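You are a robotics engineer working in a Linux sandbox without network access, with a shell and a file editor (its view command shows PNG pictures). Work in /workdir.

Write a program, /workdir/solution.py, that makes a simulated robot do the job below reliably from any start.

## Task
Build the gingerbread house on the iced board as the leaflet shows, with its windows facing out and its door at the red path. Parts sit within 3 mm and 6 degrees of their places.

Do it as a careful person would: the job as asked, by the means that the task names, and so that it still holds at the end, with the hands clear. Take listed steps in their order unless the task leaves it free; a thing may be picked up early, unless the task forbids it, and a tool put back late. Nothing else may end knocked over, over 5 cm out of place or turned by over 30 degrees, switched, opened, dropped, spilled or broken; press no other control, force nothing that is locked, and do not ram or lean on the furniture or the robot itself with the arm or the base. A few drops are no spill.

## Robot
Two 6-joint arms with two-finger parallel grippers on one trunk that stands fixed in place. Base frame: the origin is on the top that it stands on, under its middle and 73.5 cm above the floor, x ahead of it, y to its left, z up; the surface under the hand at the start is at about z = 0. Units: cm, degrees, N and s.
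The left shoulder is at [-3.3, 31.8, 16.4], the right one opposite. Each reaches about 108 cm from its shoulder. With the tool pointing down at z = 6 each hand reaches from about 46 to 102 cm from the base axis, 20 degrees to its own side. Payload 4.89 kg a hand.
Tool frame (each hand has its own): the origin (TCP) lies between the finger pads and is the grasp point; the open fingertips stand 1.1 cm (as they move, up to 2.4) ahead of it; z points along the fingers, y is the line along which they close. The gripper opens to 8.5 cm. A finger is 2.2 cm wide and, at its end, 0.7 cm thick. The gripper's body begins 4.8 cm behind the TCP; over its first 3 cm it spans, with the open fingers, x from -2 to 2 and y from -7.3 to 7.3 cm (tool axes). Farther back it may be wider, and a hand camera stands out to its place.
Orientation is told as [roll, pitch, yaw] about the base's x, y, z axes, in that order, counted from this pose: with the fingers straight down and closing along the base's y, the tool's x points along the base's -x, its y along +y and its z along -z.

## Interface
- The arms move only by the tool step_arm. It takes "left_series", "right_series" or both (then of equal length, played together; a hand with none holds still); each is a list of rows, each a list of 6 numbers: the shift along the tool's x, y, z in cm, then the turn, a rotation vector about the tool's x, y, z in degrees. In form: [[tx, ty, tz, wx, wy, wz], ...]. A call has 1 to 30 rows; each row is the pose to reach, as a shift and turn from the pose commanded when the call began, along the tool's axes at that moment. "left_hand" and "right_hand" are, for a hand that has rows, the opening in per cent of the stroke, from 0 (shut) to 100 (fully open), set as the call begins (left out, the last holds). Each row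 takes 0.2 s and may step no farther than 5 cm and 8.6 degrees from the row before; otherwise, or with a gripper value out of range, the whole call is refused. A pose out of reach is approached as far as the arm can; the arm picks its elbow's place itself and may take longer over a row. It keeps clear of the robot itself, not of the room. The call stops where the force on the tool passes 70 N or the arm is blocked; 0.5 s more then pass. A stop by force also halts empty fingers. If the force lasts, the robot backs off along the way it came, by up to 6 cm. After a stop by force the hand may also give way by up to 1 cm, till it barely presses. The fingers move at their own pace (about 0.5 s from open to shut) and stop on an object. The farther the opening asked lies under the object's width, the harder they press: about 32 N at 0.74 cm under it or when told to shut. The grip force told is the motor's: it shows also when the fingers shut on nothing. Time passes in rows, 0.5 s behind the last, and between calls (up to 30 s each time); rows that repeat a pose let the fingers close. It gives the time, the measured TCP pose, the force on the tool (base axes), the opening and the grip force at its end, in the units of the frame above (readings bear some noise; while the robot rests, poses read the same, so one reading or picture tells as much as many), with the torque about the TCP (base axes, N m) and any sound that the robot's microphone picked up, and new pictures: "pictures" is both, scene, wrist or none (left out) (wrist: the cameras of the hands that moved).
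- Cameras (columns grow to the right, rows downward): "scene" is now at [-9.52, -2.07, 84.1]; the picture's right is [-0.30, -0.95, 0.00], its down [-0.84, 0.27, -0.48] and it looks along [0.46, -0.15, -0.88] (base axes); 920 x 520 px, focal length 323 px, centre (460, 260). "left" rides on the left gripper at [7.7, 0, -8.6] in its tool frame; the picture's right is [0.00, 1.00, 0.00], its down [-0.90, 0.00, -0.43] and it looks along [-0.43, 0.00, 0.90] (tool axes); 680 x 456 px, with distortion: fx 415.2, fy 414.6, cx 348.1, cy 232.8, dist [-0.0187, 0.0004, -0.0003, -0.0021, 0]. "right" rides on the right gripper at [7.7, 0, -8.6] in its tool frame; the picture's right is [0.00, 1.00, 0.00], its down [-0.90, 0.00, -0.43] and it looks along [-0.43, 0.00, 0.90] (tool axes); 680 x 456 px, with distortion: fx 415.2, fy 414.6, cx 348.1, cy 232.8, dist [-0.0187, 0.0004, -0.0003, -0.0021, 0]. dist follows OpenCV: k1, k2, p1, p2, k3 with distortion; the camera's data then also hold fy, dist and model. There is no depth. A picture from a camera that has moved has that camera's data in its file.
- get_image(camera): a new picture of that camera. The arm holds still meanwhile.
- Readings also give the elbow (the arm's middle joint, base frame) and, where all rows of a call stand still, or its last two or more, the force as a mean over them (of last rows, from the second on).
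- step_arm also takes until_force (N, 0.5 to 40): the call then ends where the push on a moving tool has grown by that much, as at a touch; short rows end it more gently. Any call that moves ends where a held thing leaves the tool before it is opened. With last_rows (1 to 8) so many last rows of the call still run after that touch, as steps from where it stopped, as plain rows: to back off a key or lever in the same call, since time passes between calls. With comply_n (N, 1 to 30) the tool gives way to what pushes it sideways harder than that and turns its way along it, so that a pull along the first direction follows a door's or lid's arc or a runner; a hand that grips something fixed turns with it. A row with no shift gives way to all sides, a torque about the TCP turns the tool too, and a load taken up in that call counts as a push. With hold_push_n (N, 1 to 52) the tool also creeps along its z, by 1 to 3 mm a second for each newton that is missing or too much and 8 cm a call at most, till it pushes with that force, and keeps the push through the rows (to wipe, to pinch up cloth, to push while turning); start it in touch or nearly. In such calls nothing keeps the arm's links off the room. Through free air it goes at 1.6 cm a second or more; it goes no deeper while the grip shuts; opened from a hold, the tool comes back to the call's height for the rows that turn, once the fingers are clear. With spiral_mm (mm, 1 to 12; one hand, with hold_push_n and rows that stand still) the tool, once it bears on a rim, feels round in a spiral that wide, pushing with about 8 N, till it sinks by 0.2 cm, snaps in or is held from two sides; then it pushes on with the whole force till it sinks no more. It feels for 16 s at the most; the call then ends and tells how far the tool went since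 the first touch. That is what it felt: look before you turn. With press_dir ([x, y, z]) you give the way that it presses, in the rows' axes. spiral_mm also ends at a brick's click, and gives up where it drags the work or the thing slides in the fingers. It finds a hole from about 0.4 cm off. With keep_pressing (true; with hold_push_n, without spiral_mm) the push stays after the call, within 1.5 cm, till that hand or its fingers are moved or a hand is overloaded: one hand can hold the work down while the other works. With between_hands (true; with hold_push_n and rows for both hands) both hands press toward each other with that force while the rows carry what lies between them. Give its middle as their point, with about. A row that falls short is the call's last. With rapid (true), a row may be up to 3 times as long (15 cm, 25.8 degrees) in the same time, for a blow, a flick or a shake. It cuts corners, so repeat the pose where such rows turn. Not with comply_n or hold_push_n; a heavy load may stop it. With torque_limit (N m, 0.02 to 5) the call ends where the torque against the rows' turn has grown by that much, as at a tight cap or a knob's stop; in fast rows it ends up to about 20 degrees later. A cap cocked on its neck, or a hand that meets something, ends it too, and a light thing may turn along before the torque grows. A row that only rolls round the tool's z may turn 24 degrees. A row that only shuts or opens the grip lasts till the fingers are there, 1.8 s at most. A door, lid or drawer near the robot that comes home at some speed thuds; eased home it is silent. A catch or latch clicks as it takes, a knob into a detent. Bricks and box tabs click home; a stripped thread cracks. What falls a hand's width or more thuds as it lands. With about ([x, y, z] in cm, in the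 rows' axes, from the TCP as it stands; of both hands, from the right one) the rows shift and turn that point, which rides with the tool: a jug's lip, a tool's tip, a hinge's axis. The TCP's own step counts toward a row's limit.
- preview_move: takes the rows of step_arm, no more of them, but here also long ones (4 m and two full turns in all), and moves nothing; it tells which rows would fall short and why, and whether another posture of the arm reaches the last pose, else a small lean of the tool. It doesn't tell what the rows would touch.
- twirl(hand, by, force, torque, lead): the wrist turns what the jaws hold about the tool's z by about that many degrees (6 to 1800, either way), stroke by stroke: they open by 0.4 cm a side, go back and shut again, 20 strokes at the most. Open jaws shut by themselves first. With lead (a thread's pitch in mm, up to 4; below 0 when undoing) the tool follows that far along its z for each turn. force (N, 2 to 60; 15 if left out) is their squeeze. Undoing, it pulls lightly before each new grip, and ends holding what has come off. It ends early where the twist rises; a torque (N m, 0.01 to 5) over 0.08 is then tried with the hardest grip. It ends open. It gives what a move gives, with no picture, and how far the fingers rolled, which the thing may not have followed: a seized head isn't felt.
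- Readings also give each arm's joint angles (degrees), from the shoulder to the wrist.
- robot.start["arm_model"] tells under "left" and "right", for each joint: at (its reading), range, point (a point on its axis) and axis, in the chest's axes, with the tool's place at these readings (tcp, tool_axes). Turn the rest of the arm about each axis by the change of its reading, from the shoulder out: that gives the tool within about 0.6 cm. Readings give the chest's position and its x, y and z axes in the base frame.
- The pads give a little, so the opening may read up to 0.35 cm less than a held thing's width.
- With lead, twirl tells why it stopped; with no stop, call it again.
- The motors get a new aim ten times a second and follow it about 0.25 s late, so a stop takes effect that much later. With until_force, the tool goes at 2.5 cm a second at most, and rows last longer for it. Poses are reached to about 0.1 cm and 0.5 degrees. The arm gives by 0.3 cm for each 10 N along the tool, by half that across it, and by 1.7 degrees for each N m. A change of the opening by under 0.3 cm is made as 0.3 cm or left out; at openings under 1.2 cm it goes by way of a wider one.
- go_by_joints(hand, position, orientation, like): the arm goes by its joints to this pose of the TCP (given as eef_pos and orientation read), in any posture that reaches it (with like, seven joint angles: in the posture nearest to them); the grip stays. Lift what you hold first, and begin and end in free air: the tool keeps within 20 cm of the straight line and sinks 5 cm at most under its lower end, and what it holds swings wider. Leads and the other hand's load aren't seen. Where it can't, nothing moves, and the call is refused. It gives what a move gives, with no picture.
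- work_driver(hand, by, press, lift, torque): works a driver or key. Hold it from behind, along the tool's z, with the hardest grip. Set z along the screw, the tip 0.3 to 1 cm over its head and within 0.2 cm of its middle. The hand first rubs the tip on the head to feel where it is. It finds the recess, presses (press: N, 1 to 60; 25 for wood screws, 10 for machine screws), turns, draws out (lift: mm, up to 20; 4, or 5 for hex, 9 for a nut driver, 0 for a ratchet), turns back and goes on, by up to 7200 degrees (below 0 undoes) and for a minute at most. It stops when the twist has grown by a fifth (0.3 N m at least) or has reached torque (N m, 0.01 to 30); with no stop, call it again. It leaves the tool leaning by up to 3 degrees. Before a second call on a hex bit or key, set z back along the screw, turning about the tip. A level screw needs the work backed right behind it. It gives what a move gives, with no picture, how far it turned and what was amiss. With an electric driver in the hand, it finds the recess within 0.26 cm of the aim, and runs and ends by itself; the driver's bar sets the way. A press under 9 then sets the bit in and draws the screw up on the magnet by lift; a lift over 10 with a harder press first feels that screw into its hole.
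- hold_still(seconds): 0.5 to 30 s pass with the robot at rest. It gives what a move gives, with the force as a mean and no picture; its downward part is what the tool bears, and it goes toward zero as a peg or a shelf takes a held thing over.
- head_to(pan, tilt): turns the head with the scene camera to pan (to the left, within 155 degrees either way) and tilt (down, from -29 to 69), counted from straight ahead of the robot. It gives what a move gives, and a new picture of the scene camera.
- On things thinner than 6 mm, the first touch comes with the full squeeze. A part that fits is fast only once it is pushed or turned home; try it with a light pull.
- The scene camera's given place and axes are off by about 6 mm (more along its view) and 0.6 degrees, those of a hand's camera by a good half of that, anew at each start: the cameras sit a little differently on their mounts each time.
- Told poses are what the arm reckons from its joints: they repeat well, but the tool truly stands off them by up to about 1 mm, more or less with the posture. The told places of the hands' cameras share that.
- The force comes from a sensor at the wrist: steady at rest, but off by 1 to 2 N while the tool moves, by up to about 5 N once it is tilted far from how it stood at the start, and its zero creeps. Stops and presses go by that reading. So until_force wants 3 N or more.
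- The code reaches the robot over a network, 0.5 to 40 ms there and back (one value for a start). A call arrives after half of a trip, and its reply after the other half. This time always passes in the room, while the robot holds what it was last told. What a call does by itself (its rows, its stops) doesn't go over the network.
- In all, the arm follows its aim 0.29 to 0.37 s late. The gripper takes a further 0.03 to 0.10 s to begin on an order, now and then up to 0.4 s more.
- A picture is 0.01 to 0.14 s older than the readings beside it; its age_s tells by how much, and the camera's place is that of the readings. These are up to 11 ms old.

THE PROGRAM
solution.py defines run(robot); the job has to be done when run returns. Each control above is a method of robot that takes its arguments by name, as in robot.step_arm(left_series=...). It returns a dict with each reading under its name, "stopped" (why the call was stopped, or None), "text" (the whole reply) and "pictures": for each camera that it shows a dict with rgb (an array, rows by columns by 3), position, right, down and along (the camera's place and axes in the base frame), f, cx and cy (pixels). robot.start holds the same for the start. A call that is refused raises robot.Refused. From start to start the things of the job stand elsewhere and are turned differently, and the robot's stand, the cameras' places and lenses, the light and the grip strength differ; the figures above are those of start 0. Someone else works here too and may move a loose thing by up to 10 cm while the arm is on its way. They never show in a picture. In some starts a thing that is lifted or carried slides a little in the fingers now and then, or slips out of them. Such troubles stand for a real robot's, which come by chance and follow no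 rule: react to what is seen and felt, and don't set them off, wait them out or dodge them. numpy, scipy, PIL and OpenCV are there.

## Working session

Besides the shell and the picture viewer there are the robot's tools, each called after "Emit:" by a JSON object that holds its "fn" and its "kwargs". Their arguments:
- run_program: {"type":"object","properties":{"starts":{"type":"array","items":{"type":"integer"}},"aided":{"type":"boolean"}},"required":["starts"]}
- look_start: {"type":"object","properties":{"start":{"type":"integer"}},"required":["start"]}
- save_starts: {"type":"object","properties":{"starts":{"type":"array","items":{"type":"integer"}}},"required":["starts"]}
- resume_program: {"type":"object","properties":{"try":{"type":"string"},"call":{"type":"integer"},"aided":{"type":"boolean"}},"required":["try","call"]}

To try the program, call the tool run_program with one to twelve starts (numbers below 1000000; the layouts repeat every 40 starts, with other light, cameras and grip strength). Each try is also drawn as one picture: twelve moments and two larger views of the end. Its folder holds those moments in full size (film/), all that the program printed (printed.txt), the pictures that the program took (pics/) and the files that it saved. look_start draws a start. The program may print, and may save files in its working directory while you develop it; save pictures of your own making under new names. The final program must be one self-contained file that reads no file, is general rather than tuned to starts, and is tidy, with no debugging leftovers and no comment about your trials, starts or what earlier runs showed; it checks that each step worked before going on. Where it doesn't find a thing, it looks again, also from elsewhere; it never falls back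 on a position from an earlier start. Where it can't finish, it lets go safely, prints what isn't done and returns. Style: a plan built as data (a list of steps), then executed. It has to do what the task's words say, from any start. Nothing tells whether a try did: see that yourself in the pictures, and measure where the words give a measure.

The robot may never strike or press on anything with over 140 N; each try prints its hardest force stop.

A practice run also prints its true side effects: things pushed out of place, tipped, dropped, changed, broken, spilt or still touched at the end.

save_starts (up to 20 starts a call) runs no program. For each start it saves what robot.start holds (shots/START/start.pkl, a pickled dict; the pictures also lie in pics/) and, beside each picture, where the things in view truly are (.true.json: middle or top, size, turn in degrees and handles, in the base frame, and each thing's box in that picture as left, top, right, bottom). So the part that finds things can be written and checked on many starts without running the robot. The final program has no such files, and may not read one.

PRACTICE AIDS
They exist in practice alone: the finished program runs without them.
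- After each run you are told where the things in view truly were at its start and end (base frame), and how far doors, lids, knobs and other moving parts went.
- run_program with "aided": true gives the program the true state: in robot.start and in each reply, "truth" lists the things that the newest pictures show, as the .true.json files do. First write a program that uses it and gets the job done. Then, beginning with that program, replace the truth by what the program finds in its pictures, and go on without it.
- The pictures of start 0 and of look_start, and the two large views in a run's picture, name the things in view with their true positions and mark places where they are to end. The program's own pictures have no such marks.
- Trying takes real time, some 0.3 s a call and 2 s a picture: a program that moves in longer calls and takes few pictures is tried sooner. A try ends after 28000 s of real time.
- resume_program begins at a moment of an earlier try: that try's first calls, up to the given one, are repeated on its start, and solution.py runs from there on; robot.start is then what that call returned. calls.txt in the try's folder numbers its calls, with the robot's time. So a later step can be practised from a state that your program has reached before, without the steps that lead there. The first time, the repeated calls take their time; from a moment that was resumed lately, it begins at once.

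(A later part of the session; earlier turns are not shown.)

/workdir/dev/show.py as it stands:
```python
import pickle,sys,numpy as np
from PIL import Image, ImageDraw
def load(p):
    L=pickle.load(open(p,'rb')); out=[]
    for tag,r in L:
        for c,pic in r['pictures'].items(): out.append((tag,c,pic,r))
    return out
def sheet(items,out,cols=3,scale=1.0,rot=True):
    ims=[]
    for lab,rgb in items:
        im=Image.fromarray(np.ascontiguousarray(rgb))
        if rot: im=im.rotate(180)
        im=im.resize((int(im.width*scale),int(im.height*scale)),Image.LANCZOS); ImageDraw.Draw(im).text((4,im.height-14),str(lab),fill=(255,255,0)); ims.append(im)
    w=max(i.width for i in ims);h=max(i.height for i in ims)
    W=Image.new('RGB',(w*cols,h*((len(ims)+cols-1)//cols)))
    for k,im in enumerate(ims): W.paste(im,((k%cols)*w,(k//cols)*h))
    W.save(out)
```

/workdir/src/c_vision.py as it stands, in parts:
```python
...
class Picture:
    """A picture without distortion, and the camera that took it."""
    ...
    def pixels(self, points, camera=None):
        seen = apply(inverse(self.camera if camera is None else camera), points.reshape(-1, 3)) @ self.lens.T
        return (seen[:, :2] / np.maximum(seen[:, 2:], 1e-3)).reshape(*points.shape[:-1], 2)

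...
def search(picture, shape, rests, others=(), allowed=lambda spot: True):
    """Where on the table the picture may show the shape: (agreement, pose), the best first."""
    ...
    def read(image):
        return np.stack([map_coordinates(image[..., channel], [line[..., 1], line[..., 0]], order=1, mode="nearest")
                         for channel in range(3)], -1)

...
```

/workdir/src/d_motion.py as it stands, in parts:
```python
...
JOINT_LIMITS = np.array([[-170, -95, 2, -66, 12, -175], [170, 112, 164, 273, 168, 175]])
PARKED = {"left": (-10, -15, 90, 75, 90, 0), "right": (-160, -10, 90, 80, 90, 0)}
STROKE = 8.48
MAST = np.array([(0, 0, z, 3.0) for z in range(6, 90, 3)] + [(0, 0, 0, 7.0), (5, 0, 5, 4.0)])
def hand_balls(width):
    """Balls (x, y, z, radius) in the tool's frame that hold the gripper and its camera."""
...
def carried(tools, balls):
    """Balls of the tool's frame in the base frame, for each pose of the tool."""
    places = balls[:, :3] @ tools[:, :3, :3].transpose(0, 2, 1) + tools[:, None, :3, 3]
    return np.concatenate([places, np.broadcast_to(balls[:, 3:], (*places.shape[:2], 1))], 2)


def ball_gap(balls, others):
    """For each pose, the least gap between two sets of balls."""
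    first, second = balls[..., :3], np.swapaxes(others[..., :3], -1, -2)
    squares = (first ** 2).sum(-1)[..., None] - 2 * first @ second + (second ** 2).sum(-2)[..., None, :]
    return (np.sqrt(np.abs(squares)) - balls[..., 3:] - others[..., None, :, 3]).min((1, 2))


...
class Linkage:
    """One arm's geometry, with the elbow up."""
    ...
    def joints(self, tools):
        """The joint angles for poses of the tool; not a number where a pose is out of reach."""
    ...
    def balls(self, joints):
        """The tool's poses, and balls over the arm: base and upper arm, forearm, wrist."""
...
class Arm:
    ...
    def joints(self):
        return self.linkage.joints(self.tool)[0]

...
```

Emit:
{"fn": "run_program", "kwargs": {"starts": [0,9,31,16,7,11], "aided": true}}

```text
start 0: the program ran to its end; ended at 54 s after 107 calls; force stops 0; side effects: none; picture: runs/009_start0/film.png
truly, at the start (base frame, cm): iced stone board middle [38.1, -15.3, 1.1], turned -90.0 degrees; gingerbread wall middle [28.5, 6.5, 3.4], turned -90.0 degrees; gingerbread wall middle [34.5, 6.5, 3.4], turned -90.0 degrees; door gable middle [40.5, 6.5, 5.9], turned -90.0 degrees; window gable middle [46.5, 6.5, 6.6], turned -90.0 degrees; gingerbread roof middle [15.0, -28.2, 1.1], turned -170.0 degrees; gingerbread roof middle [32.1, -41.7, 1.1], turned 93.0 degrees; pink ridge wafer middle [16.3, -5.9, 0.8], turned -91.0 degrees; red chimney middle [21.3, -13.6, 1.5], turned -3.0 degrees; biscuit tree middle [48.5, -40.5, 3.7], turned -90.0 degrees; biscuit tree middle [48.5, -33.7, 3.7], turned -90.0 degrees; orange lollipop middle [59.3, -41.4, 1.2], turned -156.0 degrees; gingerbread leaflet middle [61.5, -13.7, 13.3], turned -90.0 degrees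; black round brush middle [43.0, 26.0, 6.9], turned -90.0 degrees; pink round brush middle [43.0, 31.0, 6.9], turned -90.0 degrees
truly, at the end (base frame, cm): iced stone board middle [38.1, -15.3, 1.1], turned -90.0 degrees; gingerbread wall middle [28.5, 6.5, 3.4], turned -90.0 degrees; gingerbread wall middle [34.5, 6.5, 3.4], turned -90.0 degrees; door gable middle [40.5, 6.5, 5.9], turned -90.0 degrees; window gable middle [46.5, 6.5, 6.6], turned -90.0 degrees; gingerbread roof middle [15.0, -28.2, 1.1], turned -170.0 degrees; gingerbread roof middle [32.1, -41.7, 1.1], turned 93.0 degrees; pink ridge wafer middle [16.3, -5.9, 0.8], turned -91.0 degrees; red chimney middle [21.3, -13.6, 1.5], turned -3.0 degrees; biscuit tree middle [48.5, -40.5, 3.7], turned -90.0 degrees; biscuit tree middle [48.5, -33.7, 3.7], turned -90.0 degrees; orange lollipop middle [59.3, -41.4, 1.2], turned -156.0 degrees; pink round brush middle [43.0, 31.0, 6.9], turned -90.0 degrees; black round brush middle [43.0, 26.0, 6.9], turned -90.0 degrees; paint set leaflet middle [62.9, 50.0, 13.3], turned -90.0 degrees; red paint pot middle [33.0, 31.5, 1.2], turned -90.0 degrees
[-35.28372835 -25.30734079 119.7045249   94.4788143   89.94223744
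 -35.2836872 ] [-35.4, -25.3, 0.0, 119.7, 94.5, 89.9, -35.4] [42.11224675  9.4910901  88.33829654 97.8964452  89.92581676 42.11229016] [42.1, 9.5, 0.0, 88.4, 97.9, 90.0, 42.1]
True [ -9.9 -15.   89.9  74.9  90.1  -0.1] 15.4
True [-160.1   -9.9   89.9   80.    89.9   -0. ] 23.5
True [48.   3.1 78.9 82.1 89.8 48. ] 30.1
True [  43.8  -23.   106.2   83.    89.8 -106.3] 36.5
True [-10.  -14.9  89.9  74.9  89.8  -0. ] 45.2
True [-13.3 -29.7 103.6  73.9  89.9 -13. ] 52.3

start 9: the program ran to its end; ended at 45 s after 105 calls; force stops 0; side effects: none; picture: runs/009_start9/film.png
truly, at the start (base frame, cm): iced stone board middle [42.1, -56.9, 1.1], turned -89.0 degrees; gingerbread wall middle [28.5, -33.5, 3.4], turned -90.0 degrees; gingerbread wall middle [34.5, -33.5, 3.4], turned -90.0 degrees; door gable middle [40.5, -33.5, 5.9], turned -90.0 degrees; window gable middle [46.5, -33.5, 6.6], turned -90.0 degrees; gingerbread roof middle [19.6, -83.0, 1.1], turned -138.0 degrees; gingerbread roof middle [17.1, -67.1, 1.1], turned 118.0 degrees; red chimney middle [30.1, -86.5, 1.5], turned -107.0 degrees; biscuit tree middle [48.5, -80.5, 3.7], turned -90.0 degrees; biscuit tree middle [48.5, -73.7, 3.7], turned -90.0 degrees; orange lollipop middle [44.5, -81.2, 1.1], turned 20.0 degrees; pink round brush middle [43.0, -9.0, 6.9], turned -90.0 degrees; black round brush middle [43.0, -14.0, 6.9], turned -90.0 degrees; red paint pot middle [33.0, -8.5, 1.2], turned -90.0 degrees; paint stand middle [38.2, 10.0, 1.5], turned -90.0 degrees; blue paint pot middle [25.5, -8.5, 1.2], turned -90.0 degrees
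truly, at the end (base frame, cm): iced stone board middle [42.1, -56.9, 1.1], turned -89.0 degrees; gingerbread wall middle [28.5, -33.5, 3.4], turned -90.0 degrees; gingerbread wall middle [34.5, -33.5, 3.4], turned -90.0 degrees; door gable middle [40.5, -33.5, 5.9], turned -90.0 degrees; window gable middle [46.5, -33.5, 6.6], turned -90.0 degrees; gingerbread roof middle [19.6, -83.0, 1.1], turned -138.0 degrees; gingerbread roof middle [17.1, -67.1, 1.1], turned 118.0 degrees; pink ridge wafer middle [18.2, -53.1, 0.8], turned -92.0 degrees; red chimney middle [30.1, -86.5, 1.5], turned -107.0 degrees; biscuit tree middle [48.5, -80.5, 3.7], turned -90.0 degrees; biscuit tree middle [48.5, -73.7, 3.7], turned -90.0 degrees; orange lollipop middle [44.5, -81.2, 1.1], turned 20.0 degrees; black round brush middle [43.0, -14.0, 6.9], turned -90.0 degrees; water pot middle [31.5, 36.0, 3.3], turned -90.0 degrees; pink round brush middle [43.0, -9.0, 6.9], turned -90.0 degrees
[-88.47756329   1.97496471  90.94188168  92.9168464   90.
 -88.47756329] [-88.5, 1.9, 0.0, 91.0, 92.9, 90.0, -88.5] [40.9103036   7.54010206 83.37896961 91.12576969 89.914701   41.01028293] [40.9, 7.6, 0.0, 83.3, 91.1, 89.9, 41.0]
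True [-10.  -15.1  90.   75.1  90.   -0.2] 14.2
True [-159.7   -9.9   89.9   79.9   90.4    0.2] 20.3
True [48.   3.  79.  82.  89.6 48.4] 26.9
False [ 45.2 -14.2  97.1  82.8  90.1 -55.1] 30.7
True [-10.1 -14.9  90.   75.   89.7  -0.2] 36.6
True [-13.4 -29.7 103.6  74.   89.9 -13.2] 43.6

start 31: the program ran to its end; ended at 49 s after 107 calls; force stops 0; side effects: none; picture: runs/009_start31/film.png
truly, at the start (base frame, cm): iced stone board middle [36.1, -50.3, 1.1], turned -90.0 degrees; gingerbread wall middle [23.5, -28.5, 3.4], turned -90.0 degrees; gingerbread wall middle [29.5, -28.5, 3.4], turned -90.0 degrees; door gable middle [35.5, -28.5, 5.9], turned -90.0 degrees; window gable middle [41.5, -28.5, 6.6], turned -90.0 degrees; gingerbread roof middle [17.2, -63.2, 1.1], turned 44.0 degrees; gingerbread roof middle [32.8, -77.5, 1.1], turned -178.0 degrees; pink ridge wafer middle [16.0, -43.8, 0.8], turned 180.0 degrees; red chimney middle [13.6, -82.0, 1.5], turned 143.0 degrees; biscuit tree middle [43.5, -75.5, 3.7], turned -90.0 degrees; orange lollipop middle [6.2, -67.4, 1.2], turned -19.0 degrees; black round brush middle [38.0, -9.0, 6.9], turned -90.0 degrees; pink round brush middle [38.0, -4.0, 6.9], turned -90.0 degrees; paint set leaflet middle [57.9, 15.0, 13.3], turned -90.0 degrees; red paint pot middle [28.0, -3.5, 1.2], turned -90.0 degrees; blue paint pot middle [20.5, -3.5, 1.2], turned -90.0 degrees
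truly, at the end (base frame, cm): iced stone board middle [36.1, -50.3, 1.1], turned -90.0 degrees; gingerbread wall middle [23.5, -28.5, 3.4], turned -90.0 degrees; gingerbread wall middle [29.5, -28.5, 3.4], turned -90.0 degrees; door gable middle [35.5, -28.5, 5.9], turned -90.0 degrees; window gable middle [41.5, -28.5, 6.6], turned -90.0 degrees; gingerbread roof middle [17.2, -63.2, 1.1], turned 44.0 degrees; gingerbread roof middle [32.8, -77.5, 1.1], turned -178.0 degrees; pink ridge wafer middle [16.0, -43.8, 0.8], turned 180.0 degrees; red chimney middle [13.6, -82.0, 1.5], turned 143.0 degrees; biscuit tree middle [43.5, -75.5, 3.7], turned -90.0 degrees; biscuit tree middle [43.5, -68.7, 3.7], turned -90.0 degrees; orange lollipop middle [6.2, -67.4, 1.2], turned -19.0 degrees; gingerbread leaflet middle [57.0, -45.9, 13.3], turned -91.0 degrees; paint set leaflet middle [57.9, 15.0, 13.3], turned -90.0 degrees; black round brush middle [38.0, -9.0, 6.9], turned -90.0 degrees; water pot middle [26.5, 41.0, 3.3], turned -90.0 degrees
[-88.37852847   1.96408908  98.40049306 100.46454688  90.00265516
 -88.47853079] [-88.4, 2.0, 0.0, 98.4, 100.5, 90.0, -88.5] [39.16932124 19.79797143 75.51232648 95.31029791 90.         39.26932124] [39.2, 19.8, 0.0, 75.5, 95.4, 90.0, 39.2]
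True [ -9.9 -14.9  90.   75.   90.1   0.2] 15.0
True [-160.    -9.9   89.8   79.6   90.1    0. ] 21.2
True [48.2  2.9 79.2 81.9 89.8 48. ] 27.8
True [  43.6  -23.2  106.3   83.    89.8 -106.4] 33.9
True [-10.  -14.8  89.8  74.8  89.9  -0.4] 41.2
True [-13.4 -29.7 103.5  73.8  89.8 -13.7] 48.2

start 16: the program ran to its end; ended at 52 s after 107 calls; force stops 0; side effects: none; picture: runs/009_start16/film.png
truly, at the start (base frame, cm): iced stone board middle [31.3, -11.3, 1.1], turned -91.0 degrees; gingerbread wall middle [18.5, 11.5, 3.4], turned -90.0 degrees; gingerbread wall middle [24.5, 11.5, 3.4], turned -90.0 degrees; door gable middle [30.5, 11.5, 5.9], turned -90.0 degrees; window gable middle [36.5, 11.5, 6.6], turned -90.0 degrees; gingerbread roof middle [0.7, -14.8, 1.1], turned 18.0 degrees; gingerbread roof middle [26.8, -36.4, 1.1], turned 9.0 degrees; pink ridge wafer middle [11.3, -4.6, 0.8], turned 179.0 degrees; red chimney middle [18.3, -19.8, 1.5], turned -70.0 degrees; biscuit tree middle [38.5, -35.5, 3.7], turned -90.0 degrees; biscuit tree middle [38.5, -28.7, 3.7], turned -90.0 degrees; orange lollipop middle [10.6, -27.3, 1.2], turned -123.0 degrees; gingerbread leaflet middle [52.5, -5.0, 13.3], turned -89.0 degrees
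truly, at the end (base frame, cm): iced stone board middle [31.3, -11.3, 1.1], turned -91.0 degrees; gingerbread wall middle [18.5, 11.5, 3.4], turned -90.0 degrees; gingerbread wall middle [24.5, 11.5, 3.4], turned -90.0 degrees; door gable middle [30.5, 11.5, 5.9], turned -90.0 degrees; window gable middle [36.5, 11.5, 6.6], turned -90.0 degrees; gingerbread roof middle [0.7, -14.8, 1.1], turned 18.0 degrees; gingerbread roof middle [26.8, -36.4, 1.1], turned 9.0 degrees; pink ridge wafer middle [11.3, -4.6, 0.8], turned 179.0 degrees; red chimney middle [18.3, -19.8, 1.5], turned -70.0 degrees; biscuit tree middle [38.5, -35.5, 3.7], turned -90.0 degrees; biscuit tree middle [38.5, -28.7, 3.7], turned -90.0 degrees; orange lollipop middle [10.6, -27.3, 1.2], turned -123.0 degrees; pink round brush middle [33.0, 36.0, 6.9], turned -90.0 degrees; black round brush middle [33.0, 31.0, 6.9], turned -90.0 degrees; paint set leaflet middle [52.8, 55.0, 13.3], turned -90.0 degrees
[-39.53048586 -21.12331065 116.34701707  95.36453005  90.01298834
 -39.73041456] [-39.6, -21.1, 0.0, 116.3, 95.3, 90.0, -39.8] [41.51090692  8.34466186 81.49463341 89.83929527 90.         41.61090692] [41.5, 8.4, 0.0, 81.5, 89.9, 90.0, 41.6]
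True [ -9.9 -14.9  90.   75.1  90.    0.1] 14.8
True [-1.60e+02 -9.80e+00  8.99e+01  7.96e+01  9.00e+01  1.00e-01] 21.9
True [48.1  2.8 79.3 82.2 89.8 48.1] 28.5
True [  43.7  -22.9  106.    82.8   90.  -106.4] 34.8
True [-10.1 -15.1  90.1  75.1  89.8  -0.2] 43.2
True [-13.6 -29.8 103.5  73.8  89.6 -13.6] 50.1

start 7: the program ran to its end; ended at 50 s after 107 calls; force stops 0; side effects: none; picture: runs/009_start7/film.png
truly, at the start (base frame, cm): iced stone board middle [36.3, -39.4, 1.1], turned -88.0 degrees; gingerbread wall middle [23.5, -18.5, 3.4], turned -90.0 degrees; gingerbread wall middle [29.5, -18.5, 3.4], turned -90.0 degrees; door gable middle [35.5, -18.5, 5.9], turned -90.0 degrees; window gable middle [41.5, -18.5, 6.6], turned -90.0 degrees; gingerbread roof middle [11.9, -64.9, 1.1], turned -108.0 degrees; gingerbread roof middle [32.9, -71.0, 1.1], turned 160.0 degrees; pink ridge wafer middle [19.8, -40.5, 0.8], turned -5.0 degrees; red chimney middle [17.1, -22.0, 1.5], turned 16.0 degrees; biscuit tree middle [43.5, -65.5, 3.7], turned -90.0 degrees; biscuit tree middle [43.5, -58.7, 3.7], turned -90.0 degrees; black round brush middle [38.0, 1.0, 6.9], turned -90.0 degrees; pink round brush middle [38.0, 6.0, 6.9], turned -90.0 degrees; red paint pot middle [28.0, 6.5, 1.2], turned -90.0 degrees; paint set leaflet middle [57.9, 25.0, 13.3], turned -90.0 degrees; blue paint pot middle [20.5, 6.5, 1.2], turned -90.0 degrees
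truly, at the end (base frame, cm): iced stone board middle [36.3, -39.4, 1.1], turned -88.0 degrees; gingerbread wall middle [23.5, -18.5, 3.4], turned -90.0 degrees; gingerbread wall middle [29.5, -18.5, 3.4], turned -90.0 degrees; door gable middle [35.5, -18.5, 5.9], turned -90.0 degrees; window gable middle [41.5, -18.5, 6.6], turned -90.0 degrees; gingerbread roof middle [11.9, -64.9, 1.1], turned -108.0 degrees; gingerbread roof middle [32.9, -71.0, 1.1], turned 160.0 degrees; pink ridge wafer middle [19.8, -40.5, 0.8], turned -5.0 degrees; red chimney middle [17.1, -22.0, 1.5], turned 16.0 degrees; biscuit tree middle [43.5, -65.5, 3.7], turned -90.0 degrees; biscuit tree middle [43.5, -58.7, 3.7], turned -90.0 degrees; orange lollipop middle [16.7, -50.8, 1.2], turned -166.0 degrees; paint set leaflet middle [57.9, 25.0, 13.3], turned -90.0 degrees; gingerbread leaflet middle [57.7, -39.4, 13.3], turned -89.0 degrees; paint stand middle [33.2, 25.0, 1.5], turned -90.0 degrees
[-88.354302     1.42684728  95.33692353  96.7637708   90.
 -88.454302  ] [-88.4, 1.4, 0.0, 95.4, 96.8, 90.0, -88.5] [33.99320704 14.19816443 85.69017466 99.88833908 90.         34.09320704] [34.0, 14.2, 0.0, 85.7, 99.9, 90.0, 34.1]
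True [-10.1 -14.9  90.   75.1  89.8  -0.1] 14.4
True [-160.   -10.1   90.2   80.1   90.1   -0.2] 20.4
True [48.3  3.  79.3 82.2 90.1 48.5] 27.0
True [  43.9  -23.   106.1   82.9   90.1 -105.9] 33.3
True [ -9.8 -15.   90.   75.   90.4   0.1] 41.4
True [-13.  -29.4 103.3  73.8  90.1 -13.1] 48.2

start 11: the program ran to its end; ended at 53 s after 107 calls; force stops 0; side effects: none; picture: runs/009_start11/film.png
truly, at the start (base frame, cm): iced stone board middle [38.4, -12.9, 1.1], turned -176.0 degrees; gingerbread wall middle [28.5, 6.5, 3.4], turned -90.0 degrees; gingerbread wall middle [34.5, 6.5, 3.4], turned -90.0 degrees; door gable middle [40.5, 6.5, 5.9], turned -90.0 degrees; window gable middle [46.5, 6.5, 6.6], turned -90.0 degrees; gingerbread roof middle [26.3, -43.9, 1.1], turned -62.0 degrees; gingerbread roof middle [38.9, -36.0, 1.1], turned -172.0 degrees; pink ridge wafer middle [17.8, -23.6, 0.8], turned 147.0 degrees; red chimney middle [22.7, -0.6, 1.5], turned -83.0 degrees; biscuit tree middle [48.5, -40.5, 3.7], turned -90.0 degrees; biscuit tree middle [48.5, -33.7, 3.7], turned -90.0 degrees; orange lollipop middle [41.4, -47.3, 1.2], turned 123.0 degrees; gingerbread leaflet middle [62.9, -16.0, 13.3], turned -90.0 degrees; black round brush middle [43.0, 26.0, 6.9], turned -90.0 degrees; pink round brush middle [43.0, 31.0, 6.9], turned -90.0 degrees; red paint pot middle [33.0, 31.5, 1.2], turned -90.0 degrees
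truly, at the end (base frame, cm): iced stone board middle [38.4, -12.9, 1.1], turned -176.0 degrees; gingerbread wall middle [28.5, 6.5, 3.4], turned -90.0 degrees; gingerbread wall middle [34.5, 6.5, 3.4], turned -90.0 degrees; door gable middle [40.5, 6.5, 5.9], turned -90.0 degrees; window gable middle [46.5, 6.5, 6.6], turned -90.0 degrees; gingerbread roof middle [26.3, -43.9, 1.1], turned -62.0 degrees; gingerbread roof middle [38.9, -36.0, 1.1], turned -172.0 degrees; pink ridge wafer middle [17.8, -23.6, 0.8], turned 147.0 degrees; red chimney middle [22.7, -0.6, 1.5], turned -83.0 degrees; biscuit tree middle [48.5, -40.5, 3.7], turned -90.0 degrees; biscuit tree middle [48.5, -33.7, 3.7], turned -90.0 degrees; orange lollipop middle [41.4, -47.3, 1.2], turned 123.0 degrees; pink round brush middle [43.0, 31.0, 6.9], turned -90.0 degrees; black round brush middle [43.0, 26.0, 6.9], turned -90.0 degrees; paint set leaflet middle [62.9, 50.0, 13.3], turned -90.0 degrees; red paint pot middle [33.0, 31.5, 1.2], turned -90.0 degrees
[-22.82974698 -16.76256951 105.56993433  88.80736482  90.
 -22.82974698] [-22.9, -16.8, 0.0, 105.6, 88.9, 90.0, -22.9] [31.06916956 10.08175587 85.83924064 95.92099651 90.         31.06916956] [31.1, 10.1, 0.0, 85.8, 95.9, 90.0, 31.1]
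True [-10.  -14.8  89.8  74.7  90.   -0.2] 15.0
True [-160.1  -10.    89.9   79.9   89.9   -0.3] 21.5
True [48.3  2.9 79.4 82.6 90.2 48.5] 28.2
True [  43.7  -23.1  106.1   83.    89.9 -106.1] 34.7
True [ -9.9 -15.1  90.1  75.3  90.1  -0. ] 43.8
True [-13.5 -29.7 103.5  73.8  89.7 -13.5] 50.9
```

```bash
cd /workdir; cat > /tmp/r.py <<'E'
exec(open('/workdir/dev/lib.py').read())
L=pickle.load(open('runs/009_start9/log.pkl','rb'))
print([r['text'][:400] for t,r in L if t=='mast'])
items=[]
for s in (0,9,31):
    D=load(f'runs/009_start{s}/log.pkl'); items+=[(f'{s}{d[0]}',d[2]['rgb']) for d in D[:5]]+[(f'{s}{d[0]}',d[2]['rgb']) for d in D if d[0]=='mast'][:1]
sheet(items,'/tmp/a.png',3,.62,False)
P=pickle.load(open('runs/009_start0/prev.pkl','rb'))
for p in P[:6]: print(p[3])
E
python3 /tmp/r.py
```

```text
['clock: 30.7\nleft_eef_pos: [23.57, 5.31, 38.23]\nleft_orientation: [0.0, 0.1, -100.3]\nleft_contact_force: [0.5, -0.2, 0.4]\nleft_moment: [0.02, 0.05, -0.01]\nleft_grip_width: 8.52\nleft_finger_force: 0.1\nleft_joint angles: [45.2, -14.2, 0.0, 97.2, 82.8, 90.0, -55.1]\nleft_elbow: [-1.9, 48.91, 57.62]\nright_eef_pos: [-28.07, -68.71, 40.85]\nright_orientation: [-0.4, 0.1, -159.8]\nright_contact_force: [0.0, ']
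left hand would fall short: row 8, 9, 10, 11, 12, 13, 14, 15, 16, 17 (row 8: joint 6 at its end (1 is at the shoulder); short by 1.0 cm and 62.0 degrees; another posture of the arm reaches the last pose)
left hand would fall short: row 13, 14, 15, 16, 17 (row 13: the arm would meet the other arm; short by 1.9 cm and 0.0 degrees; no clear posture reaches the last pose from here; it does with the tool turned by [-10.0, 9.0, -5.0] degrees about the base axes)
every row is in reach
every row is in reach
left hand would fall short: row 9, 10, 11, 12, 13, 14, 15, 16, 17 (row 9: the arm would meet the other arm; short by 2.3 cm and 0.0 degrees; no clear posture reaches the last pose from here)
left hand would fall short: row 12, 13, 14, 15, 16 (row 12: the arm would meet the other arm; short by 0.4 cm and 0.0 degrees; no clear posture reaches the last pose from here; it does with the tool turned by [-13.0, -8.0, 0.0] degrees about the base axes)
```

View /tmp/a.png

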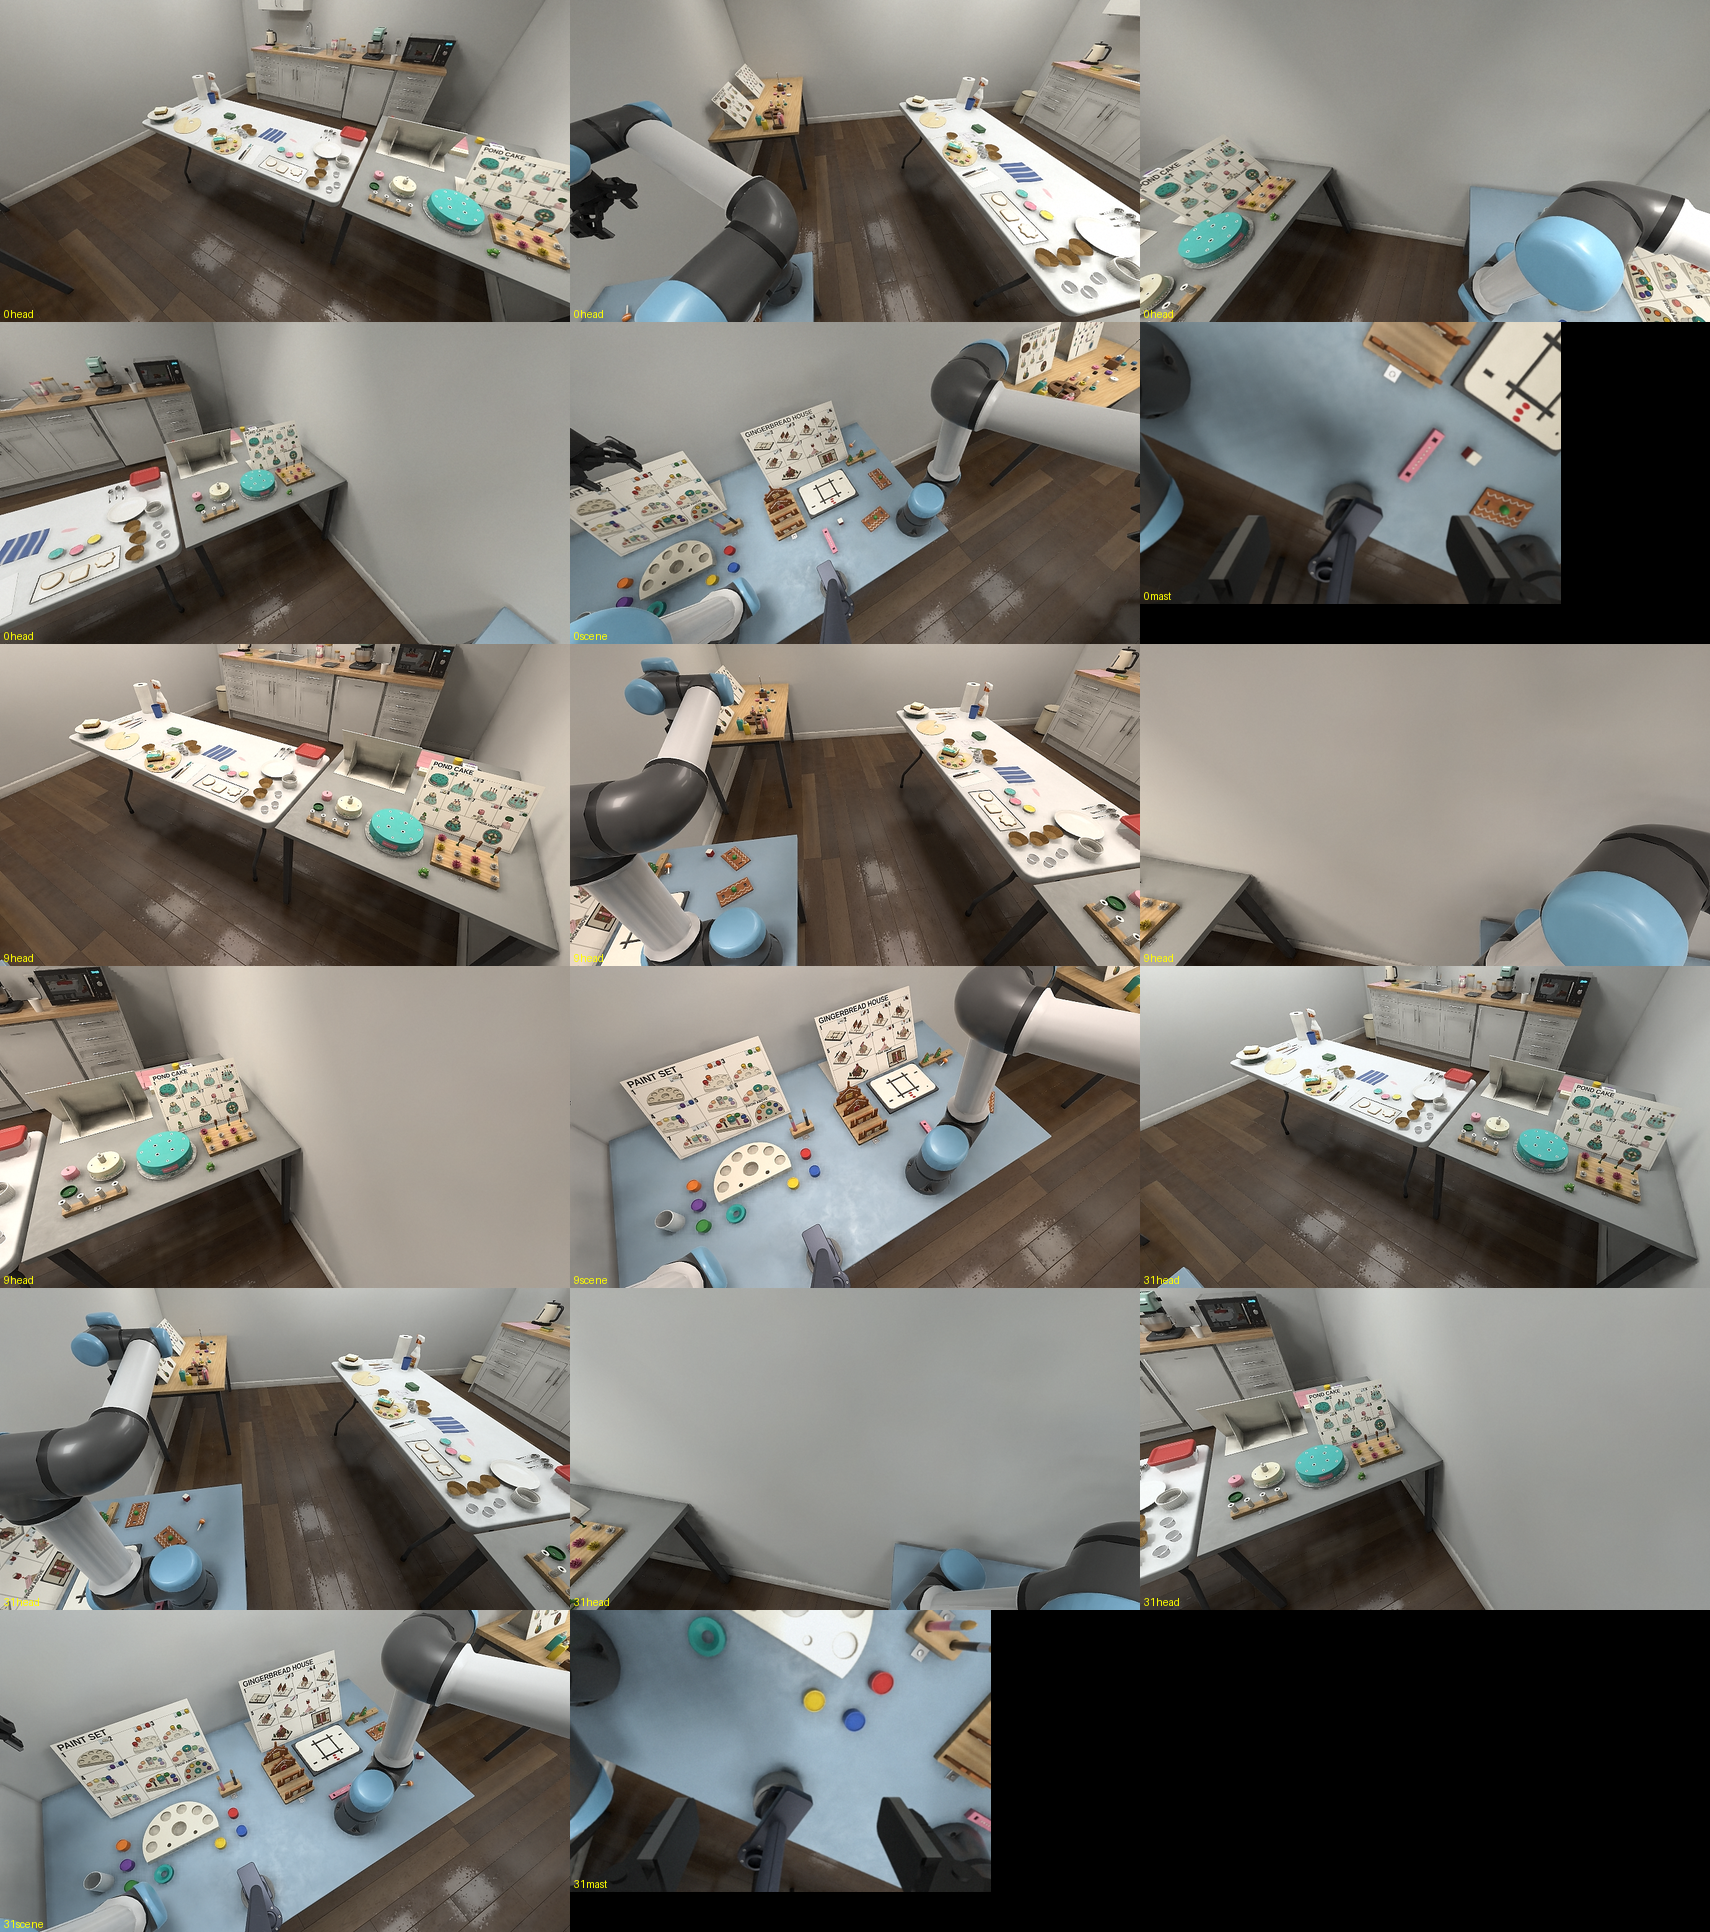

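```bash
cd /workdir; cat > dev/prev.py <<'E'
exec(open('/workdir/dev/lib.py').read())
import re
from collections import defaultdict
rows=[]
for f in sorted(glob.glob('runs/*/prev.pkl')):
    for side,oq,poses,text in pickle.load(open(f,'rb')):
        k=Linkage(side); o=Linkage('left' if side=='right' else 'right'); q=k.joints(poses)
        m=re.search(r'\(row (\d+): ([^;]*); short by ([\d.]+)',text); n=int(m[1])-1 if m else len(q); why=m[2] if m else 'ok'
        if 'joint' in why: continue
        tools,upper,fore,wrist=k.balls(q); hand=carried(tools,hand_balls(8.5)); ot,*ol=o.balls(oq); ob=np.hstack(ol)[0]
        G={'hand-mast':ball_gap(hand,MAST),'wrist-mast':ball_gap(wrist,MAST),'fore-mast':ball_gap(fore,MAST),'upper-mast':ball_gap(upper[:,5:],MAST),'hand-other':ball_gap(hand,ob),'wrist-other':ball_gap(np.hstack([wrist,fore]),ob),
           'hand-base':ball_gap(hand,upper[:,:4]),'hand-sh':ball_gap(hand,upper[:,4:7]),'hand-up':ball_gap(hand,upper[:,7:15]),'wrist-base':ball_gap(wrist,upper[:,:7]),'wrist-up':ball_gap(wrist,upper[:,7:15]),'hand-fore':ball_gap(hand,fore)}
        rows.append((side,why,n,G,q,poses,float(m[3]) if m else 0))
if __name__=='__main__':
  okmin=defaultdict(list); bad=defaultdict(list)
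  for side,why,n,G,q,poses,sh in rows:
    for k,g in G.items():
        if n: okmin[k].append(g[:n].min())
    if why!='ok':
        k=min(G,key=lambda k:G[k][n]); bad[(why,k)].append(round(G[k][n],1))
  for k in okmin: print('passed with',k,np.sort(okmin[k])[:8].round(1))
  for k in sorted(bad): print('failed with',k,len(bad[k]),np.sort(bad[k])[::-1][:14])
E
python3 dev/prev.py; python3 - <<'E'
import pickle
L=pickle.load(open('/workdir/runs/009_start9/log.pkl','rb'))
print([(r['text'][600:],r['stopped']) for t,r in L if t=='mast'])
E
```

```text
passed with hand-mast [-2.4 -2.  -1.  -0.9 -0.6 -0.2 -0.1 -0.1]
passed with wrist-mast [0.3 1.3 1.5 2.  2.  2.6 2.6 2.8]
passed with fore-mast [-0.6 -0.1  0.   0.1  0.7  1.1  1.1  1.2]
passed with upper-mast [-3.5 -3.5 -2.7 -2.6 -2.5 -2.3 -2.1 -2.1]
passed with hand-other [-0.1 -0.1 -0.1 -0.1 -0.1  0.1  0.1  0.1]
passed with wrist-other [-0.7 -0.6 -0.5 -0.5 -0.2 -0.2 -0.2 -0.1]
passed with hand-base [1.6 2.1 2.2 2.2 2.4 2.4 2.4 2.4]
passed with hand-sh [0.9 1.  1.1 1.1 1.1 1.2 1.2 1.2]
passed with hand-up [2.5 2.6 2.6 2.6 2.7 2.7 2.7 2.7]
passed with wrist-base [4.5 5.7 5.7 5.8 5.9 6.2 6.3 6.3]
passed with wrist-up [5.6 6.7 6.7 6.7 6.8 7.  7.2 7.2]
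passed with hand-fore [3.3 3.4 3.5 3.7 4.  4.3 4.4 4.4]
failed with ('the arm would meet the other arm', 'fore-mast') 1 [-0.7]
failed with ('the arm would meet the other arm', 'hand-other') 76 [5.8 1.4 1.3 1.3 1.  0.9 0.9 0.8 0.8 0.7 0.7 0.7 0.6 0.6]
failed with ('the arm would meet the other arm', 'upper-mast') 9 [ 4.4  1.1  0.4  0.  -0.3 -0.5 -0.5 -0.5 -1.1]
failed with ('the arm would meet the other arm', 'wrist-other') 14 [ 1.3  0.9  0.8  0.7  0.7  0.6  0.5  0.3 -0.5 -0.5 -1.  -1.2 -1.4 -2. ]
failed with ("the arm would meet the robot's body", 'hand-base') 3 [1.4 1.3 0.9]
failed with ("the arm would meet the robot's body", 'hand-mast') 4 [ 0.1 -0.  -0.8 -1.6]
failed with ("the arm would meet the robot's body", 'hand-other') 7 [1.5 1.5 1.5 1.2 1.1 1.  1. ]
failed with ("the arm would meet the robot's body", 'hand-sh') 172 [2.7 2.4 2.3 2.3 2.3 2.3 2.3 2.3 2.3 2.2 2.1 2.1 2.1 2. ]
failed with ("the arm would meet the robot's body", 'hand-up') 4 [2.  1.5 1.2 1.2]
failed with ("the arm would meet the robot's body", 'upper-mast') 35 [5.8 5.8 4.2 2.5 2.  2.  1.8 1.8 1.3 1.3 1.  0.9 0.9 0.3]
[("allow a turn about the tool's z of: [120.0, -230.0]\nthe left forearm leant on something, up to 56 N\nchest position: [0.0, 0.02, 16.38]\nchest axes: [[1.0, 0.0001, 0.0001], [-0.0001, 1.0, 0.0002], [-0.0001, -0.0002, 1.0]]\nhead pan, tilt: [-30.1, 57.9]\nhardest press of base, trunk or arm so far: 46 N\nstops so far: 1\nstopped in row 17 (left hand): the arm was blocked (forearm on something outside); the commanded pose is now the measured one", 'stopped in row 17 (left hand): the arm was blocked (forearm on something outside); the commanded pose is now the measured one')]
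```

```bash
cd /workdir; cat > /tmp/r.py <<'E'
exec(open('/workdir/dev/lib.py').read())
D=load('runs/009_start0/log.pkl'); ims=[]
for d in D:
    if d[0] in('scene','mast'):
        p=Picture(d[2]); im=cv2.resize(np.clip(p.rgb*1.6,0,255).astype('u1'),None,fx=3,fy=3,interpolation=cv2.INTER_CUBIC)
        for x in (-10,0,10):
          for z in range(0,70,10):
            if x and z>30: continue
            u=(p.pixels(np.array([x,0,z*1.]))*3).astype(int); cv2.circle(im,tuple(u),3,(255,255,0) if x==0 else (255,0,0),-1); cv2.putText(im,f'{x},{z}',tuple(u+4),0,.45,(255,255,0),1)
        c=(p.pixels(np.array([0,0,0.]))*3).astype(int); ims.append((d[0],im[max(c[1]-250,0):c[1]+560,c[0]-400:c[0]+400])); print(p.camera[:3,3])
for d in D[:4]:
    print(d[2]['position'],d[3]['head pan, tilt'])
sheet(ims,'/tmp/a.png',2,1,False)
E
python3 /tmp/r.py
```

```text
[-9.76 -3.6  84.5 ]
[26.59 13.79 44.57]
[-23.75  -4.47  87.06] [-150.0, 40.0]
[-17.56  -8.81  87.06] [-100.0, 40.0]
[-17.55   8.82  87.06] [99.9, 40.0]
[-23.76   4.47  87.06] [150.1, 40.0]
```

View /tmp/a.png

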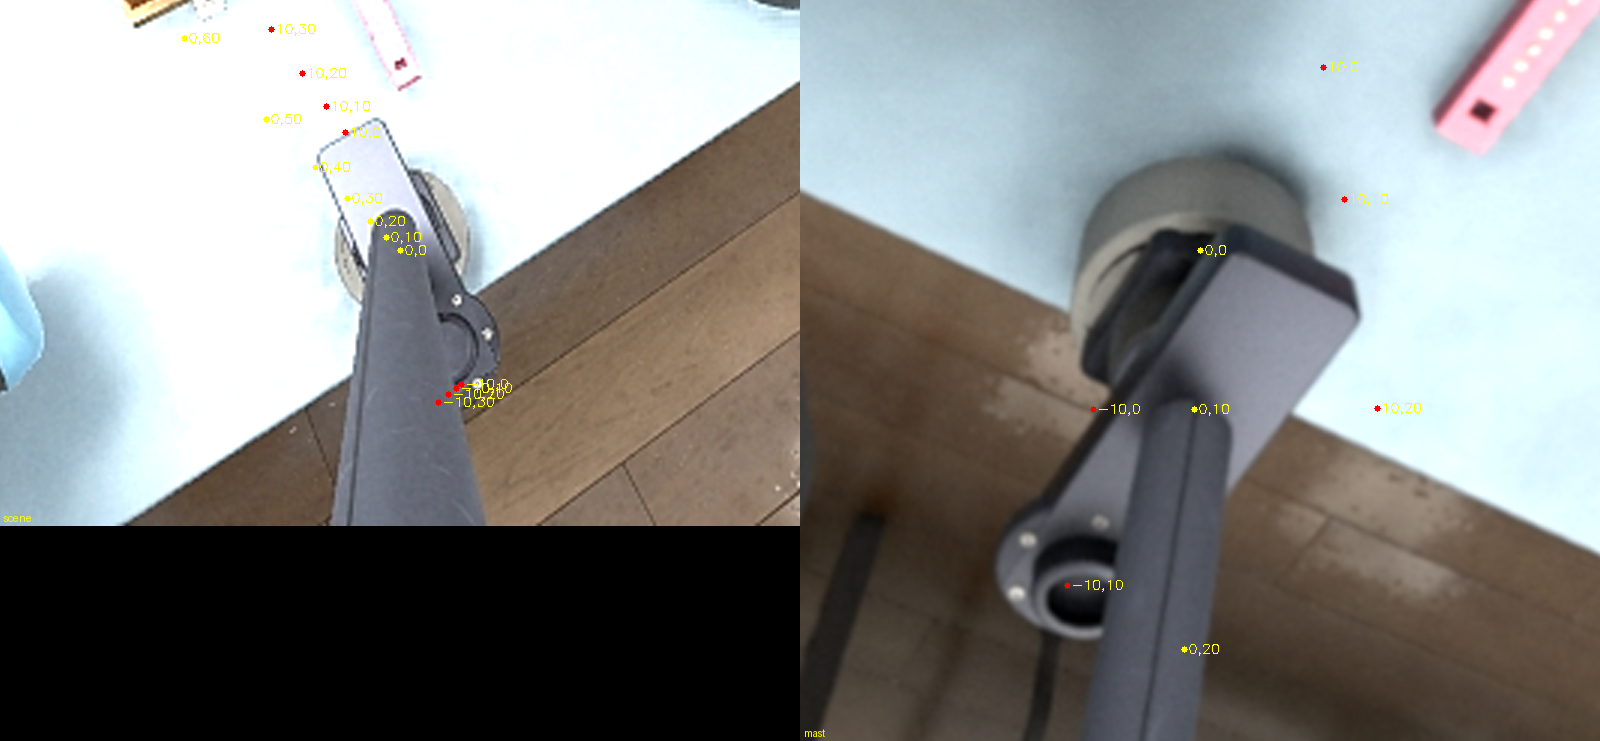

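```bash
cd /workdir; python3 - <<'E'
p='src/d_motion.py'; s=open(p).read()
a=s.index('MAST = '); b=s.index('\n',a)
s=s[:a]+'''MAST = np.vstack([np.linspace((0, 0, 10, 2.2), (-16, 0, 80, 2.2), 30), np.linspace((-10, 0, 9, 3), (5.5, 0, 9, 3), 7),
                  [(0, 0, 0, 5.8), (0, 0, 4, 5.3)]])'''+s[b:]
s=s.replace('"left": (-10, -15, 90, 75, 90, 0)','"left": (0, -15, 90, 75, 90, 0)')
open(p,'w').write(s)
E
cat >> dev/prev.py <<'E'
  for side,why,n,G,q,poses,sh in rows:
    if why!='ok':
        k=min(G,key=lambda k:G[k][n])
        if G[k][n]>2.0 and k!='hand-sh': print(side,why,n,k,G[k][n].round(1),q[n].round(0),poses[n][:3,3].round(0),sh,{a:round(g[n],1) for a,g in G.items() if g[n]<6})
E
python3 dev/prev.py | cut -c1-260
```

```text
passed with hand-mast [-2.7 -2.3 -2.3 -1.9 -1.5 -1.4 -1.2 -0.9]
passed with wrist-mast [5.4 5.6 5.9 6.  6.5 6.5 6.6 7.2]
passed with fore-mast [2.3 2.9 3.3 3.5 4.3 4.5 4.6 5.5]
passed with upper-mast [-1.2 -1.2 -0.9 -0.8 -0.8 -0.5 -0.5 -0.3]
passed with hand-other [-0.1 -0.1 -0.1 -0.1 -0.1  0.1  0.1  0.1]
passed with wrist-other [-0.7 -0.6 -0.5 -0.5 -0.2 -0.2 -0.2 -0.1]
passed with hand-base [1.6 2.1 2.2 2.2 2.4 2.4 2.4 2.4]
passed with hand-sh [0.9 1.  1.1 1.1 1.1 1.2 1.2 1.2]
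passed with hand-up [2.5 2.6 2.6 2.6 2.7 2.7 2.7 2.7]
passed with wrist-base [4.5 5.7 5.7 5.8 5.9 6.2 6.3 6.3]
passed with wrist-up [5.6 6.7 6.7 6.7 6.8 7.  7.2 7.2]
passed with hand-fore [3.3 3.4 3.5 3.7 4.  4.3 4.4 4.4]
failed with ('the arm would meet the other arm', 'hand-other') 86 [5.8 5.7 2.2 1.4 1.3 1.3 1.1 1.1 1.1 1.1 1.  0.9 0.9 0.9]
failed with ('the arm would meet the other arm', 'wrist-other') 14 [ 1.3  0.9  0.8  0.7  0.7  0.6  0.5  0.3 -0.5 -0.5 -1.  -1.2 -1.4 -2. ]
failed with ("the arm would meet the robot's body", 'hand-base') 3 [1.4 1.3 0.9]
failed with ("the arm would meet the robot's body", 'hand-mast') 4 [-0.2 -1.2 -1.3 -2.2]
failed with ("the arm would meet the robot's body", 'hand-other') 8 [1.8 1.5 1.5 1.5 1.2 1.1 1.  1. ]
failed with ("the arm would meet the robot's body", 'hand-sh') 184 [2.7 2.4 2.4 2.3 2.3 2.3 2.3 2.3 2.3 2.3 2.2 2.1 2.1 2.1]
failed with ("the arm would meet the robot's body", 'hand-up') 4 [2.  1.5 1.2 1.2]
failed with ("the arm would meet the robot's body", 'upper-mast') 22 [ 1.5  1.5  0.9  0.8  0.4  0.2  0.2  0.1 -0.3 -0.5 -0.5 -0.6 -1.1 -1.1]
left the arm would meet the other arm 7 hand-other 5.7 [ 62.  36.  61. 115.  54. 120.] [ 20. -41.  31.] 3.6 {'hand-other': np.float64(5.7)}
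left the arm would meet the other arm 7 hand-other 5.8 [ 63.  31.  73. 120.  53. 115.] [ 14. -37.  27.] 3.7 {'hand-other': np.float64(5.8)}
left the arm would meet the other arm 11 hand-other 2.2 [63. 45. 52. 88. 51. 76.] [ 15. -39.  21.] 0.4 {'hand-other': np.float64(2.2)}
```

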